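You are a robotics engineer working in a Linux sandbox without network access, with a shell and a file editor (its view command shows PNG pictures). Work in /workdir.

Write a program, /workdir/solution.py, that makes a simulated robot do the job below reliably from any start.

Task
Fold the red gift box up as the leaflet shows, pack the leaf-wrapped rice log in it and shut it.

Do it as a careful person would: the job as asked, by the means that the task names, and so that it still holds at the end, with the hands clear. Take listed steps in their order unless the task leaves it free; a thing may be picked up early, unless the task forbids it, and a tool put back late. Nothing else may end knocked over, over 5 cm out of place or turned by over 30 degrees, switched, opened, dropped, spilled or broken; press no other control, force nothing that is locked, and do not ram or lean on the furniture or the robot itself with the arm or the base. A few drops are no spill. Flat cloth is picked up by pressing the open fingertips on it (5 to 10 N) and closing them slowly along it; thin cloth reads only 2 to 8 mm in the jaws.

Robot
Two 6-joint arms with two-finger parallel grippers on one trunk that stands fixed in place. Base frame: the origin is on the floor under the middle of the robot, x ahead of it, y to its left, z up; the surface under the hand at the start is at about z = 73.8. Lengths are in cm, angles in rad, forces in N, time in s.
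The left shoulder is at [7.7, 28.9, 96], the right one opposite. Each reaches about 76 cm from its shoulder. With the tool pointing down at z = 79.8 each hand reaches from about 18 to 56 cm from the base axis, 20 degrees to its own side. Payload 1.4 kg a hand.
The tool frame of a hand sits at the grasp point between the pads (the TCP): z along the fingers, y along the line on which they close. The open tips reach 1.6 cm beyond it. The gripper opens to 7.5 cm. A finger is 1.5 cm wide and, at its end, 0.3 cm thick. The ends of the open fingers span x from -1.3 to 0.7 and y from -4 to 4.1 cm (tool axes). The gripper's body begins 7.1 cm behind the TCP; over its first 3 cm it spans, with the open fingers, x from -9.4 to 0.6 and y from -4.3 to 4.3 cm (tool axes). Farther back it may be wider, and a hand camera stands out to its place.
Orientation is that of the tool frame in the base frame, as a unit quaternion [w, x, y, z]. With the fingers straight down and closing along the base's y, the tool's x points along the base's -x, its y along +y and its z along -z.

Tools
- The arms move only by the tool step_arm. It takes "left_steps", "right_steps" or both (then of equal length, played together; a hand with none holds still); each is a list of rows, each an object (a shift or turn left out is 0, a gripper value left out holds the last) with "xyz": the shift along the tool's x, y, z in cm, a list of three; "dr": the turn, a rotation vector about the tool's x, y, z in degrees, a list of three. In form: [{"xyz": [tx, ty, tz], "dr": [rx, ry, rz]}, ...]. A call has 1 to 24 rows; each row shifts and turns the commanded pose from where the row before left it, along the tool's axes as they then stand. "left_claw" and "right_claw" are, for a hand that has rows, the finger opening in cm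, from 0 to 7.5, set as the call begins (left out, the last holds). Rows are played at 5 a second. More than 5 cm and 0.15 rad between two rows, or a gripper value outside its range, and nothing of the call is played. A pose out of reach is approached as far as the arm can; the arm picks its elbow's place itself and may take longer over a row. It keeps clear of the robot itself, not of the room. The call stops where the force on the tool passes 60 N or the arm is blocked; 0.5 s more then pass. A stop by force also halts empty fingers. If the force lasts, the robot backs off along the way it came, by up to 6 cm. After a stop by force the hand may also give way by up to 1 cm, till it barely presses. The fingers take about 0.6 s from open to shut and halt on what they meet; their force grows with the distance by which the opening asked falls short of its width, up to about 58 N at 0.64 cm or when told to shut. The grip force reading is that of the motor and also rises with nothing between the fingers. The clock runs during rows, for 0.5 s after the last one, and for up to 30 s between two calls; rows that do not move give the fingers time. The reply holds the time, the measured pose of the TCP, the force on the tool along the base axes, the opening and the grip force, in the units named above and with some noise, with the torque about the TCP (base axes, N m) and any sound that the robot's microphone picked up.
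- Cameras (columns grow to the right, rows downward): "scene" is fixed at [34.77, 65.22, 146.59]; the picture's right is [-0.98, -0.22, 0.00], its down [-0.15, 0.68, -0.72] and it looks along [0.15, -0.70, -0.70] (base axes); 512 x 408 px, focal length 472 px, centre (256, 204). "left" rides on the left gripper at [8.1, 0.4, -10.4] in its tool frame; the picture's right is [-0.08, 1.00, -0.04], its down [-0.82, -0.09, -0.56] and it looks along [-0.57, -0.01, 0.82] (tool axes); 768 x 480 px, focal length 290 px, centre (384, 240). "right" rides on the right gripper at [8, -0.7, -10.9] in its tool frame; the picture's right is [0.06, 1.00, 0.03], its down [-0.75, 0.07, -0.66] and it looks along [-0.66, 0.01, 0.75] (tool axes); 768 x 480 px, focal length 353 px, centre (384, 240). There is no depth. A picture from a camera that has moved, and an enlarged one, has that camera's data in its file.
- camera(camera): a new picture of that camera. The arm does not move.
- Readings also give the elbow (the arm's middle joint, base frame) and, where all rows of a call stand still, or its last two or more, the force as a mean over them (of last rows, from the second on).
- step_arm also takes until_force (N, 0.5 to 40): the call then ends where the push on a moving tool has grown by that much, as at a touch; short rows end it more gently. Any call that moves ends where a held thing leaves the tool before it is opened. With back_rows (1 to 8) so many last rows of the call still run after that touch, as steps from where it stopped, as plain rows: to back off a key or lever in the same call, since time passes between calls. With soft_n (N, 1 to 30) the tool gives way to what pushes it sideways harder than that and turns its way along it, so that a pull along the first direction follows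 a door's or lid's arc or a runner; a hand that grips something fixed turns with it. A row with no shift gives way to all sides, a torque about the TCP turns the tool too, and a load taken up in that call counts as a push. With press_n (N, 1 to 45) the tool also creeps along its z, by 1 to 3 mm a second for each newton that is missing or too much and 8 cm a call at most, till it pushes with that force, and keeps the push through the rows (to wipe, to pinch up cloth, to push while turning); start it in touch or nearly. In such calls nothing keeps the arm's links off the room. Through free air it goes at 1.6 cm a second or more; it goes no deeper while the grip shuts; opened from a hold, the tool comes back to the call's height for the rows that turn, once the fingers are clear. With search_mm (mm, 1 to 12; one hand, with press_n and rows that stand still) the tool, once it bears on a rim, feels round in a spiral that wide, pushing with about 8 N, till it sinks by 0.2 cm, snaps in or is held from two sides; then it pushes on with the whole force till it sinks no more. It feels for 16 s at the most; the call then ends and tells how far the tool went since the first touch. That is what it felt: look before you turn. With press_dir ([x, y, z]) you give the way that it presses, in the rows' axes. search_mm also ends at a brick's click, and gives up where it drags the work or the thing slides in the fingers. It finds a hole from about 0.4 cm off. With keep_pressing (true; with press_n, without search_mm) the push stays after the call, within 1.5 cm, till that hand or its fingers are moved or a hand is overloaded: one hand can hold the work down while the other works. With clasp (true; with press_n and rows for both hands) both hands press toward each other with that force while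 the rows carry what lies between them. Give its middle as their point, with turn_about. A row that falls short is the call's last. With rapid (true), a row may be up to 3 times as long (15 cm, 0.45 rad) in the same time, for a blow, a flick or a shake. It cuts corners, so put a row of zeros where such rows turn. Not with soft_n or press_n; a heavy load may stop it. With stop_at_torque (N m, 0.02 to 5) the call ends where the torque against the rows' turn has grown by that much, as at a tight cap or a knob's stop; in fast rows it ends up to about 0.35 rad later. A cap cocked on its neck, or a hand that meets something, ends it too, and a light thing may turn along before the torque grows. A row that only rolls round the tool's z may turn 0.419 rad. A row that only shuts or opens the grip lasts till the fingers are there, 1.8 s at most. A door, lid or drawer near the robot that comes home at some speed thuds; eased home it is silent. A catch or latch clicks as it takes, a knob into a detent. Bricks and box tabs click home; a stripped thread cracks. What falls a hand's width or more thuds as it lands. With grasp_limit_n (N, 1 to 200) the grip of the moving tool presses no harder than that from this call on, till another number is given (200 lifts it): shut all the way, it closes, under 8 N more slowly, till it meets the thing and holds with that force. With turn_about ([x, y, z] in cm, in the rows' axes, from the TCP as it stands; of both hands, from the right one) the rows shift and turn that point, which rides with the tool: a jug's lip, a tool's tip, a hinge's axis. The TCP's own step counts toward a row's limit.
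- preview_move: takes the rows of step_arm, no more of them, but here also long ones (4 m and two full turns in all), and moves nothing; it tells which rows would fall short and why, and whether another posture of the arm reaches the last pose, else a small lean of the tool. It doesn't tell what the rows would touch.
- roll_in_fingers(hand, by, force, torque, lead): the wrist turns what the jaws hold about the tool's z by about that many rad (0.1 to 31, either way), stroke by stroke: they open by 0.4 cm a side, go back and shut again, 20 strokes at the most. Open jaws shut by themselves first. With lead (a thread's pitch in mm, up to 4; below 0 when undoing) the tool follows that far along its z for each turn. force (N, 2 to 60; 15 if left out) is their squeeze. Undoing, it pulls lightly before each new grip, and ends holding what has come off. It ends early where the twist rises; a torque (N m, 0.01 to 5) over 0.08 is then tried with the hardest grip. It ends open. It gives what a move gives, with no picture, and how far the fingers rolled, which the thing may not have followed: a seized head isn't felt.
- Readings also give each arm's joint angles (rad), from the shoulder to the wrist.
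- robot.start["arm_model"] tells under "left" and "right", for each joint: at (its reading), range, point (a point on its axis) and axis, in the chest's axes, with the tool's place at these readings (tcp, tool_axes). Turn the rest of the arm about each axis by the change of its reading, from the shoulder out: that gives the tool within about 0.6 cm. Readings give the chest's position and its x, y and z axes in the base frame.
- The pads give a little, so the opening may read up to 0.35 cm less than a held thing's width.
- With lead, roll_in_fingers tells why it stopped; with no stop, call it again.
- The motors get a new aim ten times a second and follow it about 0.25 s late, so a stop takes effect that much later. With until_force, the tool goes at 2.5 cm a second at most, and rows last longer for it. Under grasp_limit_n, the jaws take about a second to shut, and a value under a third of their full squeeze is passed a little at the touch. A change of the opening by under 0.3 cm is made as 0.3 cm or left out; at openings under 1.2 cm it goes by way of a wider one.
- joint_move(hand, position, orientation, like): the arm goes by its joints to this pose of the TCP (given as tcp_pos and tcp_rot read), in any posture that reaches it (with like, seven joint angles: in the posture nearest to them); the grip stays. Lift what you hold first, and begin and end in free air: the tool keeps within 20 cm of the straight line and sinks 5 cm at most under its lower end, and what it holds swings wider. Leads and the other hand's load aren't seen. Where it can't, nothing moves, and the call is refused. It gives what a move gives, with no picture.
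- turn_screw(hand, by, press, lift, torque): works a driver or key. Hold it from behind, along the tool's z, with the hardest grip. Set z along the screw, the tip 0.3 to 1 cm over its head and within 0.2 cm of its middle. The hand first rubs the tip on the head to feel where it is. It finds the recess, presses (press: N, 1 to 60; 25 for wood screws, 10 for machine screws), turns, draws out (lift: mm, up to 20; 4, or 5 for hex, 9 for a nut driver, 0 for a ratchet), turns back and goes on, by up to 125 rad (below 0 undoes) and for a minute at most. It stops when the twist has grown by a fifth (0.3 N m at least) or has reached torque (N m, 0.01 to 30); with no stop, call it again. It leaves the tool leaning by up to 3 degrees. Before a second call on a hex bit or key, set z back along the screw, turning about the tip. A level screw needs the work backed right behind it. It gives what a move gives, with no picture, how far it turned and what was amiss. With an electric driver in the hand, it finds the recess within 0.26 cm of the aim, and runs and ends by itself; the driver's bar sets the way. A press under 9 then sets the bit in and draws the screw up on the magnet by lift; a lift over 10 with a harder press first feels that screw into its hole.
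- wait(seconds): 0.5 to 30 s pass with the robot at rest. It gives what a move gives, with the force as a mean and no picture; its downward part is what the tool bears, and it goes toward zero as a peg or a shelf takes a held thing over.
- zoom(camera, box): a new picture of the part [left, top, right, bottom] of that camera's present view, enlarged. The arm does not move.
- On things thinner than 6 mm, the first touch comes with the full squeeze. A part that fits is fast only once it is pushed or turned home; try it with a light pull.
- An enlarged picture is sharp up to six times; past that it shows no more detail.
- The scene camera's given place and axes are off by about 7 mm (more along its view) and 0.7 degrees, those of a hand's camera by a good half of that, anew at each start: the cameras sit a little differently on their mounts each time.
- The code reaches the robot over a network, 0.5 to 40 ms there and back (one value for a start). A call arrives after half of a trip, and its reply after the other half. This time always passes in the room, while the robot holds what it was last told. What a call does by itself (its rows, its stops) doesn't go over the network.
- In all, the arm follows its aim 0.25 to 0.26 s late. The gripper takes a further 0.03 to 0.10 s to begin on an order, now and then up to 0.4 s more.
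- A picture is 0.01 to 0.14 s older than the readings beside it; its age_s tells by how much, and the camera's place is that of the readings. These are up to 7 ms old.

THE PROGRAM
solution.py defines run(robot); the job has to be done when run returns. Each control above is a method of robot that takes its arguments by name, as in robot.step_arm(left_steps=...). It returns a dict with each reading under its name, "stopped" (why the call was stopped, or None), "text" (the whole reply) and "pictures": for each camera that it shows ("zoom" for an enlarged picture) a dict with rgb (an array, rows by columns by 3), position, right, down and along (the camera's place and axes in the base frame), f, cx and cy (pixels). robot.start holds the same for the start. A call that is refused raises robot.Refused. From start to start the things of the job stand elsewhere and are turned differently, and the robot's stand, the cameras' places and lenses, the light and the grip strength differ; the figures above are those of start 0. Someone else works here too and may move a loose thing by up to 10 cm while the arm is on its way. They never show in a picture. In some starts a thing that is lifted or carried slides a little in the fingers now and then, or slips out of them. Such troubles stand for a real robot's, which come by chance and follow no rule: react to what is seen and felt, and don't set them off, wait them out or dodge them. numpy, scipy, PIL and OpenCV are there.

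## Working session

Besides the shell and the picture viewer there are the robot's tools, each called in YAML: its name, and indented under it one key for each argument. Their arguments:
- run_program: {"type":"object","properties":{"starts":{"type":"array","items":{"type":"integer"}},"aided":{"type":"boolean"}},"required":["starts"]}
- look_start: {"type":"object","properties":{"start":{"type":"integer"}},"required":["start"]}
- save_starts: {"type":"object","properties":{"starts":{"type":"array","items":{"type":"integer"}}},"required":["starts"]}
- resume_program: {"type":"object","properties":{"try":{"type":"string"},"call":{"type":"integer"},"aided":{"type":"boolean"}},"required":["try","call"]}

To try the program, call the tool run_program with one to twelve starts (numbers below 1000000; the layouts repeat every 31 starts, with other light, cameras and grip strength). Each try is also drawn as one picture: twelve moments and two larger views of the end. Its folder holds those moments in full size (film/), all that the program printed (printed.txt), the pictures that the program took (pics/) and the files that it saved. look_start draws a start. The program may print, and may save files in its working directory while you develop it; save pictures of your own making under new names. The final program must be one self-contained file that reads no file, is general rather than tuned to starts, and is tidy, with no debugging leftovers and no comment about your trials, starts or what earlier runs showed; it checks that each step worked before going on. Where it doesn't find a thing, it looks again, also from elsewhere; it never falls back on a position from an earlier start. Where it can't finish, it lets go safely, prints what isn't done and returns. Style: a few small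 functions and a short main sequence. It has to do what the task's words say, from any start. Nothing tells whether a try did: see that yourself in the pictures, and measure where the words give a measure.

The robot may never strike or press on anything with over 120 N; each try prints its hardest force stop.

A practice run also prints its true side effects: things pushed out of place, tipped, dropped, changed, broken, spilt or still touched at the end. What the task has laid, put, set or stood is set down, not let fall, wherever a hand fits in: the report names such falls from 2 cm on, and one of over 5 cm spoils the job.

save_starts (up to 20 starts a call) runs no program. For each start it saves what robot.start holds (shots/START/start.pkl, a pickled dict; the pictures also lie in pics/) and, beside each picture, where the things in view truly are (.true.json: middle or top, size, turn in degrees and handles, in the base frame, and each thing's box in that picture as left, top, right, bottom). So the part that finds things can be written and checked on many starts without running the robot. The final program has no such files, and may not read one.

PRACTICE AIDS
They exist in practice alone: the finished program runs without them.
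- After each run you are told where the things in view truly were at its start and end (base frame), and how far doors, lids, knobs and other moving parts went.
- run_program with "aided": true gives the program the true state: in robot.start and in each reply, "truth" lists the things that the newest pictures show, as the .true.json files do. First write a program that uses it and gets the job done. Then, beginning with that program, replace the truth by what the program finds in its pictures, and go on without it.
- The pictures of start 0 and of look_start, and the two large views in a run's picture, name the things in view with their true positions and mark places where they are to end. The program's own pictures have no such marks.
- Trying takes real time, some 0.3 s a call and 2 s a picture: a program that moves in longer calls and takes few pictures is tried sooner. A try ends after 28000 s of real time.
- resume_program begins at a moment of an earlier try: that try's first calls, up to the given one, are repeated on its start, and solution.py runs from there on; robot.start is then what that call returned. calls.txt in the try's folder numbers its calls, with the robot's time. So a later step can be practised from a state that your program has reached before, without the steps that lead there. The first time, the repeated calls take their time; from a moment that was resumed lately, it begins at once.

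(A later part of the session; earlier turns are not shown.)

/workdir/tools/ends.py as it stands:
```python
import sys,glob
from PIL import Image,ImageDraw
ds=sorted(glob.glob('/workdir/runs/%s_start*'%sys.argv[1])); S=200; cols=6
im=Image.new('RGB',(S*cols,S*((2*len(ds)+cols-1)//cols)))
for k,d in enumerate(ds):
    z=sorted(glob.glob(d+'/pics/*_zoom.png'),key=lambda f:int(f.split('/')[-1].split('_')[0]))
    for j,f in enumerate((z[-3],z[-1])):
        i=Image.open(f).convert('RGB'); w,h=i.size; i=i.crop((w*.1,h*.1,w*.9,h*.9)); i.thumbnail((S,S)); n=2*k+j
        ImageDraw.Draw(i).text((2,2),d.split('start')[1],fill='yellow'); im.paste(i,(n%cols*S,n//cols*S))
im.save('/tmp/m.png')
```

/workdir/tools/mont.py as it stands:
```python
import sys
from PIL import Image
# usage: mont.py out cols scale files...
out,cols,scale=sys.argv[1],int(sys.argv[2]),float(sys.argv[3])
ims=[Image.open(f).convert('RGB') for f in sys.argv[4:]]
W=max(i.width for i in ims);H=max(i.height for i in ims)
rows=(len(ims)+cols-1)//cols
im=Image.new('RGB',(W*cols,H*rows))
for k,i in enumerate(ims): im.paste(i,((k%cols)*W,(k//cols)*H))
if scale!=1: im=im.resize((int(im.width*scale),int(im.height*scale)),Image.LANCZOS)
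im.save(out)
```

```bash
cd /workdir && md5sum solution.py bak/112/solution.py && python3 tools/ends.py 113 && ls runs/113_start955 runs/113_start955/pics | head -150 && cat runs/113_start955/printed.txt
```

```text
13665215ba064705c98c01bafa2ff2b9  solution.py
13665215ba064705c98c01bafa2ff2b9  bak/112/solution.py
runs/113_start955:
calls.txt
film
film.png
pics
printed.txt
solution.py

runs/113_start955/pics:
000_left.json
000_left.png
000_right.json
000_right.png
000_scene.json
000_scene.png
002_scene.json
002_scene.png
003_zoom.json
003_zoom.png
006_left.json
006_left.png
008_left.json
008_left.png
011_left.json
011_left.png
013_left.json
013_left.png
016_left.json
016_left.png
018_left.json
018_left.png
021_left.json
021_left.png
023_scene.json
023_scene.png
024_zoom.json
024_zoom.png
027_right.json
027_right.png
029_right.json
029_right.png
031_right.json
031_right.png
034_right.json
034_right.png
036_right.json
036_right.png
039_right.json
039_right.png
041_right.json
041_right.png
044_scene.json
044_scene.png
045_zoom.json
045_zoom.png
046_scene.json
046_scene.png
047_scene.json
047_scene.png
053_scene.json
053_scene.png
054_left.json
054_left.png
055_right.json
055_right.png
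056_scene.json
056_scene.png
057_scene.json
057_scene.png
058_left.json
058_left.png
059_right.json
059_right.png
060_scene.json
060_scene.png
061_scene.json
061_scene.png
062_left.json
062_left.png
063_right.json
063_right.png
065_right.json
065_right.png
069_right.json
069_right.png
070_scene.json
070_scene.png
079_scene.json
079_scene.png
080_scene.json
080_scene.png
081_left.json
081_left.png
082_right.json
082_right.png
083_scene.json
083_scene.png
084_scene.json
084_scene.png
085_left.json
085_left.png
086_right.json
086_right.png
088_right.json
088_right.png
092_right.json
092_right.png
093_scene.json
093_scene.png
102_scene.json
102_scene.png
103_scene.json
103_scene.png
104_left.json
104_left.png
105_right.json
105_right.png
106_scene.json
106_scene.png
107_zoom.json
107_zoom.png
118_left.json
118_left.png
119_right.json
119_right.png
120_scene.json
120_scene.png
128_left.json
128_left.png
129_right.json
129_right.png
130_scene.json
130_scene.png
138_left.json
138_left.png
139_right.json
139_right.png
140_scene.json
140_scene.png
149_left.json
149_left.png
150_right.json
150_right.png
151_scene.json
151_scene.png
153_scene.json
153_scene.png
154_zoom.json
154_zoom.png
156_left.json
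Trouble in shut: the lid does not stay shut
Trouble in shut: the lid does not stay shut
Trouble in shut: the lid does not stay shut
Not done: shut
```

View /tmp/m.png

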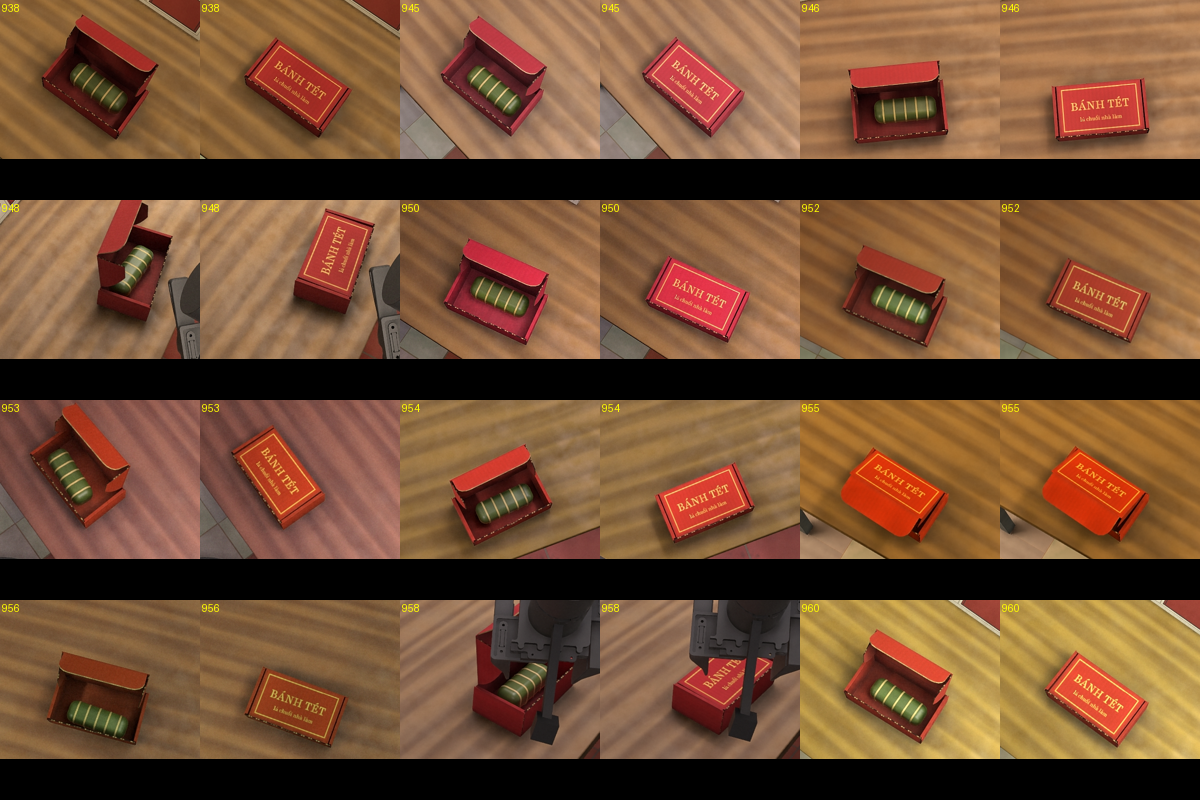

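```bash
cd /workdir && ls runs/113_start955/pics | grep zoom.png | tr '\n' ' '; echo; cat dev/g_lid.py; cat dev/h_steps.py
```

```text
003_zoom.png 024_zoom.png 045_zoom.png 107_zoom.png 154_zoom.png 173_zoom.png 191_zoom.png 198_zoom.png 214_zoom.png 231_zoom.png 247_zoom.png 263_zoom.png 277_zoom.png 292_zoom.png 307_zoom.png 321_zoom.png 335_zoom.png 349_zoom.png 365_zoom.png 393_zoom.png 405_zoom.png 416_zoom.png 430_zoom.png 444_zoom.png 458_zoom.png 477_zoom.png 496_zoom.png 511_zoom.png 523_zoom.png 532_zoom.png 565_zoom.png 573_zoom.png 585_zoom.png 592_zoom.png 601_zoom.png 632_zoom.png 640_zoom.png 652_zoom.png 683_zoom.png 704_zoom.png 729_zoom.png 753_zoom.png 758_zoom.png 782_zoom.png 785_zoom.png 790_zoom.png 814_zoom.png 817_zoom.png 822_zoom.png 845_zoom.png 

# ------------------------------------------------------------------ the lid

def at_wing(arm, box, v, ahead, opening):
    """The hand's pose beside the upright lid, with its front fingertip `ahead` of the lid's plane."""
    return by_finger(box.at(5.1 - ahead, arm.side * v, 10.7), box.hand(90 * arm.side, slant=64), opening, -heading(box.heading))


def work_wing(rig, arm, box, steps):
    for step in steps:
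        rig.move(arm, [at_wing(arm, box, *step)], 1.0, claw=step[2], grasp_limit_n=200)


def hold_wing(rig, arm, box):
    """Gather the lid upright by a flat wing and pinch that."""
    ahead = 3.75 + 6 * np.tan(np.radians(box.angles["lid"]))
    fly(rig, arm, at_wing(arm, box, 16, ahead, 7.5), 7.5)
    work_wing(rig, arm, box, [(7.5, ahead, 7.5), (7.5, 2, 4), (7.5, 0, 0)])


def hold_tuck(rig, arm, box):
    """Pinch the tuck flap and stand the lid upright with it."""
    def pose(lid, far):
        u, z, _ = 9.96 * heading(90 + lid) + far * heading(90 + lid + box.angles["tuck"])
        return box.at(5.1 + u, 2 * arm.side, 5.8 + z), box.hand(90 * arm.side, lid + box.angles["tuck"])

    fly(rig, arm, pose(box.angles["lid"], 8), 4)
    rig.move(arm, [pose(box.angles["lid"], 1.5)], 1.5)
    rig.grip(arm, 0, grasp_limit_n=30)
    rig.move(arm, [pose(0, 1.5)])


def draw_back(rig, arm, opening, far):
    rig.grip(arm, opening, grasp_limit_n=200)
    p, R = arm.tip()
    rig.move(arm, [(p - far * R[:, 2], R)], 1.5)


def fold_wing(rig, arm, box, gap):
    """Sweep a wing round from behind with the jaws open and squeeze it toward the lid."""
    holder = rig.arms[arm is rig.left]
    hold_tuck(rig, holder, box)
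    fly(rig, arm, at_wing(arm, box, 16, -1.5, 5.2), 5.2)
    work_wing(rig, arm, box, [(12, -1.5, 5.2), (11.6, 1.5, 5.2), (10.4, 3, 5.2), (8.3, 3.6, 5.2),
                              (5.9, 3.1, 4.4), (5.9, 1.8, 2.3), (5.9, gap - 0.1, gap)])
    rig.grip(arm, None, 20); own(rig,arm,'wing %.2f'%arm.opening,holder)
    work_wing(rig, arm, box, [(6, 2.8, 4), (16, 2.8, 4)])
    draw_back(rig, holder, 4, 6.5)


def on_tuck(box, v, lid, tuck, lean, far, off=0.0):
    """The left hand's pose with its shut fingertips on the outside of the tuck flap, for given bends of lid and flap."""
    u, z, _ = 9.96 * heading(90 + lid) + far * heading(90 + lid + tuck) + (0.2 + off) * heading(lid + tuck)
    return box.at(5.15 + u, v, 5.8 + z), box.hand(90, lean, 0, 25)


def fold_tuck(rig, box, bend):
    arm, first = rig.left, box.angles["tuck"]
    way = [on_tuck(box, 2.5, 0, tuck, np.interp(tuck, [75, 120], [3, 35]), 4.5) for tuck in np.linspace(first, bend, 9)]
    fly(rig, arm, on_tuck(box, 2.5, 0, first, 5, 4.5, 2.5), 0)
    rig.move(arm, way, 1.0); own(rig,arm,'tuck',rig.right)
    rig.grip(arm, None, 10)
    rig.move(arm, way[:3:-1] + [(way[4][0] + 5 * UP, None)], 1.5)


def behind_box(box, gap):
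    """The right hand's pose with the edge of its shut fingers along the back wall."""
    return box.at(5.75 + gap, -3.3 - 2 * gap, 3.2 + gap / 2), box.hand(180, 64, 90)


def shut_lid(rig, box, bend):
    """Straddle the tuck flap's crease: one fingertip keeps the flap bent in while the other lowers the lid."""
    arm, back = rig.left, heading(box.heading)

    def lid_point(lid, far):
        u, z, _ = far * heading(90 + lid) + 0.1 * heading(lid)
        return box.at(5.1 + u, -3, 5.8 + z)

    def straddle(lid, tuck, off=0.0):
        p, R = on_tuck(box, -3, lid, tuck, max(lid + tuck / 2 - 90, 3, 14 - 0.4 * lid), 3.3, off)
        normal = np.cross(heading(box.heading + 90), lid_point(lid, 1) - lid_point(lid, 0))
        opening = np.clip(abs((lid_point(lid, 0) - p) @ normal / (R[:, 1] @ normal)), 2.7, 4.5)
        return by_finger(p, R, opening, -back), opening

    first, lead = (box.angles["lid"], box.angles["tuck"]), np.zeros(3)
    bends = *np.linspace(first, (np.clip(first[0] + 6, 32, 50), bend - 10), 5), (54, bend), (68, bend)
    steps = [straddle(lid, tuck) for lid, tuck in bends]
    steps += [(by_finger(lid_point(lid, 6.7), box.hand(90, lean, 0, 25), opening, back), opening)
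              for lid, lean, opening in ((71, 25, 3.8), (75, 10, 4.4), (82, -5, 4.9), (90, -12, 4.9))]
    fly(rig, arm, *straddle(*first, 3))
    for (p, R), opening in steps:
        rig.move(arm, [(p + lead, R)], 0.8, claw=opening); own(rig,arm,'%s %.1f'%(p-arm.tip()[0],opening))
        lead = np.clip(lead + 0.6 * (p - arm.tip()[0]), -1.2, 1.2)
    rig.move(arm, [arm.pressing(p, R, -4 * UP)], 0.8, rest=40); shot(rig,box,'pressed',arm,(0,0))
    lift_off(rig, arm)

# ---------------------------------------------------------------- the steps

def expect(rig, bends=(), place=None):
    """Note what a move should have done to the box, so that the hands keep clear of it."""
    before = rig.box.edges()
    rig.box = Box(rig.box.place if place is None else place, {**rig.box.angles, **dict(bends)})
    rig.things["box"] = np.pad(np.r_[before, rig.box.edges()], ((0, 0), (0, 1)), constant_values=0.5)
    return rig.box


def survey(rig, bends=(), place=None):
    """Look how the box stands now, given what a move should have done to it."""
    box = expect(rig, bends, place)
    stand_by(rig)
    for _ in range(3):
        around = np.r_[box.edges(), Box(box.place).edges(), [box.at(5, 0, 21)]]
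        before, box = box, find_box(box, [rig.look(rig.left), rig.look(rig.right), rig.overview(around)], bends)
        if apart(box.place, before.place) < 5:
            break
    rig.box = box
    rig.things["box"] = np.pad(box.edges(), ((0, 0), (0, 1)))
    return box


def until(rig, done, tries, failure):
    """Yields the box as last seen, kept near its place, for as long as it isn't done."""
    for _ in range(tries):
        if done(rig.box):
            return
        put_in_place(rig, 3)
        yield rig.box
    if not done(rig.box):
        raise Trouble(failure)


def set_up(rig):
    """Calibrate the hands, find room on the table and clear the log from it."""
    box = Box(calibrate(rig))
    views = [rig.overview()] + [sighting[0] for arm in rig.arms for sighting in arm.sightings]
    rig.edge, rig.centre, rig.log_spot = find_room(views, box, spot_log(rig))
    say(rig,'cal %s %s %s'%(pl(box),rig.centre,rig.log_spot)); print([a.errors for a in rig.arms])
    put_log_aside(rig)
    rig.things["log"] = np.c_[laid(rig.log_spot, [(u, 0, 2) for u in (-4, 0, 4)]), [3] * 3]
    rig.box = box
    for arm in rig.arms: arm.sightings=[]


def lay_ready(rig):
    """Slide the blank between the hands with its lid to the left, and calibrate them there."""
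    goal = vec(rig.centre[0], 6, np.radians(94))
    bring_blank(rig, Box(spot_blank(rig)[0]), goal)
    rig.box, rig.goal = Box(calibrate(rig)), goal; print([a.errors for a in rig.arms])
    for arm in rig.arms: arm.sightings=[]
    survey(rig)


def put_in_place(rig, slack=0):
    """Slide the box back if it has strayed from where the hands can work on it."""
    for _ in range(5):
        walled = rig.box.angles["front"] > 70 or rig.box.angles["back"] > 50
        if rig.holder or apart(rig.box.place, rig.goal) < slack + (3 if walled else 7.5):
            return
        survey(rig, place=(turn_box if walled else bring_blank)(rig, rig.box, rig.goal))
    raise Trouble("the box could not be slid into place")


def raise_front(rig):
    """Pry the front wall up, then overbend it so that it springs back to upright."""
    for box in until(rig, lambda box: box.angles["front"] > 70, 16, "the front wall does not stay up"):
        pry(rig, rig.left, box, "front", -2.8, 90, 143, hold=4)
        survey(rig, {"front": min(box.angles["front"] + 20, 86)})
    lay_wall_over(rig, rig.box, 166)
    survey(rig, {"front": 88, "left front ear": -6, "right front ear": -6})


def hold_base(rig):
    if not rig.holder:
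        put_in_place(rig)
        hold_down(rig, rig.right, rig.box.at(1.5, 1), rig.box.hand(90, 25, 0, 3))
        rig.holder = rig.right
    return rig.box


def raise_back(rig):
    """Lift the lid by its tuck flap, then overbend the back wall by the lid."""
    for box in until(rig, lambda box: box.angles["back"] + box.angles["lid"] > 24, 16, "the lid could not be lifted"):
        if box.angles["tuck"] > 10:
            lift_lid(rig, hold_base(rig))
            survey(rig, {"back": 36, "lid": 3, "tuck": 18})
        else:
            release(rig)
            pry(rig, rig.left, box, "tuck", 2, 90, 60, most=42)
            survey(rig, {"tuck": box.angles["tuck"] + 12})
    for _ in until(rig, lambda box: box.angles["back"] > 74, 3, "the back wall does not stay up"):
        bend_back_wall(rig, hold_base(rig), 148, 4)
        survey(rig, {"back": 82, "lid": -20, "tuck": 12})


def face_front(rig):
    """Turn the front wall toward the robot, so that each hand has a side."""
    rig.goal = vec(np.clip(np.polyval(rig.edge, 3) + 8.5, 42, 45), 3, 0)
    put_in_place(rig)


def lift_sides(rig):
    """Pry the edge of each side off the table, so that a finger fits under it."""
    for arm in rig.arms:
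        inner = arm.name + " inner"
        for box in until(rig, lambda box: box.slope(inner) > 8.5, 14, "a side could not be lifted"):
            pry(rig, arm, box, inner, 1.5 * arm.side, 180, 50, most=35)
            survey(rig, {inner: 12})


def release(rig):
    """Take the holding hand off the box."""
    arm, rig.holder = rig.holder, None
    if arm:
        rig.grip(arm, 4, grasp_limit_n=200)
        lift_off(rig, arm)
        stand_by(rig, arm)


def fold_ears(rig):
    """Sweep the four ears in, farther and longer for those that spring back."""
    for (arm, holder), (bend, hold) in itertools.product((rig.arms[::-1], rig.arms), ((162, 3), (172, 5), (178, 8))):
        put_in_place(rig, 3)
        box = rig.box
        loose = [wall for wall in ("back", "front") if box.angles[f"{arm.name} {wall} ear"] < 86]
        if loose:
            hold_down(rig, holder, box.at(-1.2, -4.6 * arm.side), box.hand(180, 14, 90 * arm.side, 25))
            for wall in loose:
                fold_ear(rig, arm, box, wall, bend, hold)
            lift_off(rig, holder)
            survey(rig, {f"{arm.name} {wall} ear": 92 for wall in loose})
    if min(rig.box.angles[name] for name in NAMES if name.endswith("ear")) < 78:
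        raise Trouble("an ear does not stay in")


def locked(box, arm):
    """A side that is not locked springs open."""
    return box.angles[arm.name + " outer"] > 80


def roll_side(rig, arm, steady):
    """Raise a side and roll its inner wall over the ears until it locks; `steady` has the other hand hold the box."""
    parts = outer, _, inner = [f"{arm.name} {part}" for part in ("outer", "top", "inner")]
    for _ in until(rig, lambda box: locked(box, arm), 5, "a side does not lock"):
        steady(rig)
        if rig.box.angles[outer] + min(rig.box.slope(inner), 80) / 4 < 38:
            scoop_side(rig, arm, rig.box)
            survey(rig, dict(zip(parts, (45, 5, 20))))
        else:
            turn_side_in(rig, arm, rig.box)
            release(rig)
            lock_side(rig, arm, rig.box)
            survey(rig, dict.fromkeys(parts, 90))
    press_rim(rig, arm, rig.box)
    if not locked(survey(rig, dict.fromkeys(parts, 90)), arm):
        raise Trouble("a side has come undone")


def hold_back_wall(rig):
    for box in until(rig, lambda box: rig.holder and box.angles["back"] > 80, 4, "the back wall could not be held upright"):
        if rig.holder:
            release(rig)
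            box = survey(rig, {"back": 78})
        hold_ear(rig, rig.right, box, "back")
        survey(rig, {"back": 89, "right back ear": 90})


def hold_left_side(rig):
    if not rig.holder:
        hold_side(rig, rig.left, rig.box)
        survey(rig)


def roll_left(rig):
    hold_ear(rig, rig.right, rig.box, "front")
    release(rig)
    survey(rig, {"front": 87})
    roll_side(rig, rig.left, hold_back_wall)


def roll_right(rig):
    """This side is rolled farther left, so that the leaning hand clears the things on the right of the table."""
    rig.goal[1] = 11
    put_in_place(rig)
    roll_side(rig, rig.right, hold_left_side)
    rig.goal[1] = 3


def pack(rig):
    """Put the log in the box, gripping a little harder each time it slips."""
    tries = until(rig, lambda box: np.linalg.norm(spot_log(rig)[:2] - box.place[:2]) < 4, 3, "the log is not in the box")
    for box, squeeze in zip(tries, (6, 7, 7.5)):
        if not plan_carry(rig.right, spot_log(rig), box):
            put_log_aside(rig)
        pack_log(rig, box, squeeze)
        survey(rig)
    rig.things.pop("log", None)


def fold_flaps(rig):
    """Bend the lid's tuck flap and wings in."""
    for box in until(rig, lambda box: box.angles["tuck"] > 48, 3, "the tuck flap does not stay bent"):
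        hold_wing(rig, rig.right, box)
        expect(rig, {"lid": 0})
        fold_tuck(rig, box, 115)
        draw_back(rig, rig.right, 5, 9)
        survey(rig, {"lid": -5, "tuck": 60})
    for arm in rig.arms:
        wing = arm.name + " wing"
        for box in until(rig, lambda box: box.angles[wing] > 86, 3, "a wing does not stay bent"):
            fold_wing(rig, arm, box, 1.05)
            survey(rig, {wing: 95})


def shut(rig):
    """Lower the lid while the right hand keeps the box from sliding back."""
    for box in until(rig, lambda box: box.angles["back"] + box.angles["lid"] > 170, 1, "the lid does not stay shut"):
        fly(rig, rig.right, behind_box(box, 4), 0)
        rig.move(rig.right, [behind_box(box, 0)], 1.0)
        rig.holder = rig.right
        shut_lid(rig, survey(rig), 123)
        rig.holder = None
        rig.move(rig.right, [behind_box(box, 4)], 1.5)
        expect(rig, dict.fromkeys(NAMES[1:], 90))
        survey(rig, {"lid": 90})


def hands_off(rig):
    """Let go of everything and draw both hands clear."""
    rig.holder = None
    for arm in sorted(rig.arms, key=lambda arm: -arm.tip()[0][2]):
        with contextlib.suppress(Trouble, rig.robot.Refused):
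            if arm.tip()[0][2] < 22:
                draw_back(rig, arm, min(arm.opening + 2.5, 7.5), 7)
        with contextlib.suppress(Trouble, rig.robot.Refused):
            stand_by(rig, arm)


def carry_out(rig, step):
    """Do a step, starting it afresh when it goes wrong. Returns whether it is done."""
    for attempt in range(3):
        try:
            if rig.goal is not None:
                if attempt:
                    survey(rig, rig.box.angles)
                put_in_place(rig)
            step(rig)
            return True
        except (Trouble, rig.robot.Refused, ValueError, IndexError) as trouble:
            print(f"Trouble in {step.__name__}: {trouble}"); where(trouble)
            hands_off(rig)
    return False


STEPS = set_up, lay_ready, raise_front, raise_back, face_front, lift_sides, fold_ears, roll_left, roll_right, pack, fold_flaps, shut
```

```bash
cd /workdir && f=$(ls runs/113_start955/pics/*zoom.png | tail -12); python3 tools/mont.py /tmp/m.png 4 0.6 $f; echo $f; tail -70 runs/113_start955/calls.txt | cut -c1-170
```

```text
runs/113_start955/pics/683_zoom.png runs/113_start955/pics/704_zoom.png runs/113_start955/pics/729_zoom.png runs/113_start955/pics/753_zoom.png runs/113_start955/pics/758_zoom.png runs/113_start955/pics/782_zoom.png runs/113_start955/pics/785_zoom.png runs/113_start955/pics/790_zoom.png runs/113_start955/pics/814_zoom.png runs/113_start955/pics/817_zoom.png runs/113_start955/pics/822_zoom.png runs/113_start955/pics/845_zoom.png
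721 1336.3 s step_arm
722 1339.3 s step_arm
723 1340.0 s joint_move
724 1343.0 s step_arm
725 1343.7 s joint_move
726 1343.7 s camera
727 1343.8 s camera
728 1343.8 s zoom
729 1346.5 s camera
730 1346.6 s camera
731 1346.6 s zoom
732 1356.9 s step_arm
733 1359.4 s step_arm
734 1359.4 s camera
735 1359.5 s camera
736 1359.5 s zoom
737 1364.6 s step_arm
738 1366.0 s step_arm
739 1366.9 s step_arm
740 1367.6 s step_arm
741 1368.4 s step_arm
742 1369.3 s step_arm
743 1370.2 s step_arm
744 1371.6 s step_arm
745 1372.5 s step_arm
746 1373.5 s step_arm
747 1374.4 s step_arm
748 1375.1 s step_arm
749 1380.5 s step_arm
750 1384.6 s step_arm
751 1386.8 s step_arm
752 1388.7 s step_arm
753 1391.4 s step_arm
754 1392.2 s joint_move
755 1395.1 s step_arm
756 1395.9 s joint_move
757 1395.9 s camera
758 1395.9 s camera
759 1396.0 s zoom
760 1398.7 s camera
761 1398.7 s camera
762 1398.8 s zoom
763 1409.5 s step_arm
764 1412.0 s step_arm
765 1412.1 s camera
766 1412.1 s camera
767 1412.1 s zoom
768 1417.2 s step_arm
769 1418.5 s step_arm
770 1419.7 s step_arm
771 1420.5 s step_arm
772 1421.3 s step_arm
773 1422.2 s step_arm
774 1423.2 s step_arm
775 1424.7 s step_arm
776 1425.7 s step_arm
777 1426.6 s step_arm
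778 1427.5 s step_arm
779 1428.2 s step_arm
780 1433.6 s step_arm
781 1437.7 s step_arm
782 1439.9 s step_arm
783 1441.8 s step_arm
784 1444.5 s step_arm
785 1445.3 s joint_move
786 1448.2 s step_arm
787 1449.0 s joint_move
788 1449.0 s camera
789 1449.0 s camera
790 1449.0 s zoom
```

View /tmp/m.png

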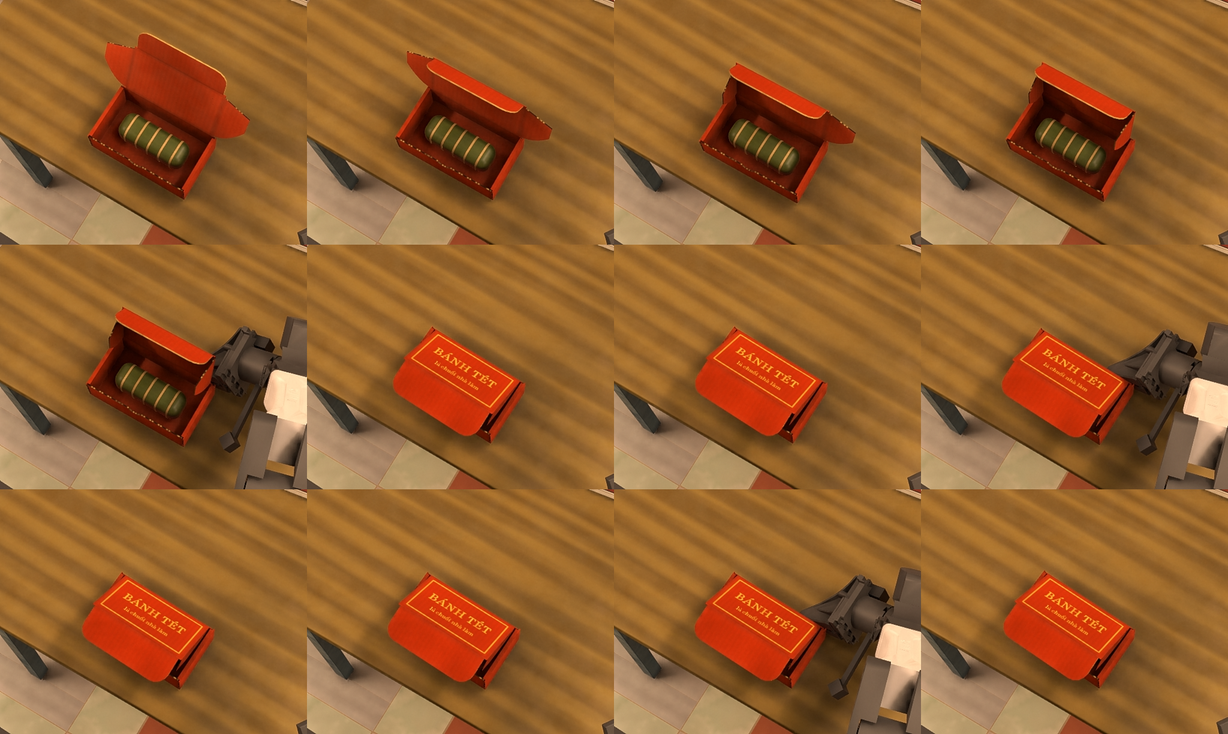

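```bash
cd /workdir && md5sum solution.py && cat mk.sh && cat /tmp/full.py; ls dev tools
```

```text
13665215ba064705c98c01bafa2ff2b9  solution.py
#!/bin/bash
# usage: mk.sh < experiment main
cd /workdir; cat dev/[a-z]_*.py dev/dbg.py > dev/all.py; cat dev/all.py - > solution.py; python3 -m py_compile solution.py
@guarded
def run(robot): stages(robot)
dev:
a_core.py
all.py
b_flat.py
c_box.py
cal_fit.pkl
d_things.py
dbg.py
e_moves.py
f_fold.py
g_lid.py
h_steps.py
head.txt
main.txt
main_to_B.txt

tools:
data.py
ed.py
ends.py
ev.py
ev2.py
fake.py
final.py
l.sh
layouts.pkl
lid.sh
locks.py
log.sh
mont.py
part.sh
pc.py
pic.py
pries.py
replay.py
shovesim.py
show.sh
sum.sh
sweep.py
turns.py
```

```bash
cd /workdir && cat tools/replay.py; cat tools/final.py; cat dev/z*.py 2>/dev/null | head -200
```

```text
"""offline: rig=load('111_start628') recalibrates from the run's pictures; triples(rig) = survey pictures"""
import sys,glob,pickle,os,re; sys.path[:0]=['/workdir/dev','/workdir/tools']
import all as A, pic, numpy as np, builtins
from all import *
print=A.print=builtins.print
class Play:
    def __init__(s,run):
        s.start=pickle.load(open('/workdir/shots/%s/start.pkl'%run.split('start')[1],'rb'))
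        s.files=sorted(glob.glob('/workdir/runs/%s/pics/*.png'%run),key=num); s.i=0
    def camera(s,camera,box=None):
        k='zoom' if box else camera; f=s.files[s.i]; s.i+=1; assert k in f,(k,f)
        return {'pictures':{k:pic.load(f)}}
    zoom=camera
def num(f): return int(os.path.basename(f).split('_')[0])
def load(run):
    r=Play(run); rig=Rig(r); r.code=''.join(os.path.basename(f).split('_')[1][0] for f in r.files)
    c='/tmp/cal_%s.pkl'%run
    if not os.path.exists(c):
        rig.play=lambda *a,**k:True
        for m in re.finditer(r'sz(l{4,})sz(r{4,})sz',r.code):
            r.i=m.start(); A.viewpoints=lambda rig,arm,*a:[arm.aim]*len(m[1 if arm.side>0 else 2]); place=calibrate(rig)
        pickle.dump((place,r.i,[a.errors for a in rig.arms],rig.scene.p,rig.scene.R),open(c,'wb'))
    place,r.first,(rig.left.errors,rig.right.errors),rig.scene.p,rig.scene.R=pickle.load(open(c,'rb')); rig.box=Box(place)
    return rig
def triples(rig): return [m.start() for m in re.finditer('lrz',rig.robot.code) if m.start()>=rig.robot.first]
def views(rig,i):
    rig.robot.i=i; return [rig.look(rig.left),rig.look(rig.right),rig.overview(np.zeros((1,3)))]
def built(place,**k):
    a={n:90. for n in NAMES}; a.update({'base':0,'left wing':0,'right wing':0}); a.update({n.replace('_',' '):v for n,v in k.items()}); return Box(place,a)
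def short(b): return '%s %.0f '%(b.place[:2].round(1),b.heading)+' '.join('%s=%.0f'%(AB[n],b.angles[n]) for n in ('front','back','lid','tuck','left wing','right wing'))
"""build the tidy solution.py from dev/ (debug statements stripped): python3 tools/final.py [out]"""
import glob,re,sys
out=[]
for f in sorted(glob.glob('/workdir/dev/[a-z]_*.py')):
    for l in open(f).read().rstrip('\n').split('\n'):
        if re.match(r"\s*(say\(|shot\(|own\(|def tell|rig\.pred=|arm\.force,|print\('|for arm in rig.arms: arm.sightings=|if [^:]*: (print|shot)\()",l): continue
        out.append(re.sub(r"; (say|shot|own|tell|where|print)\(.*$","",l))
    out.append('')
text=open('/workdir/dev/head.txt').read()+'\n'.join(out)+'\n'+open('/workdir/dev/main.txt').read()
open(sys.argv[1] if len(sys.argv)>1 else '/workdir/solution.py','w').write(text)
compile(text,'solution','exec')
for i,l in enumerate(text.split('\n')):
    if re.search(r"\b(say|shot|own|tell|log_truth|pl)\(|print\(|'.*'",l) and '"""' not in l or ';' in l and '"""' not in l or len(l)>132: print(i+1,len(l),l[:150])
```

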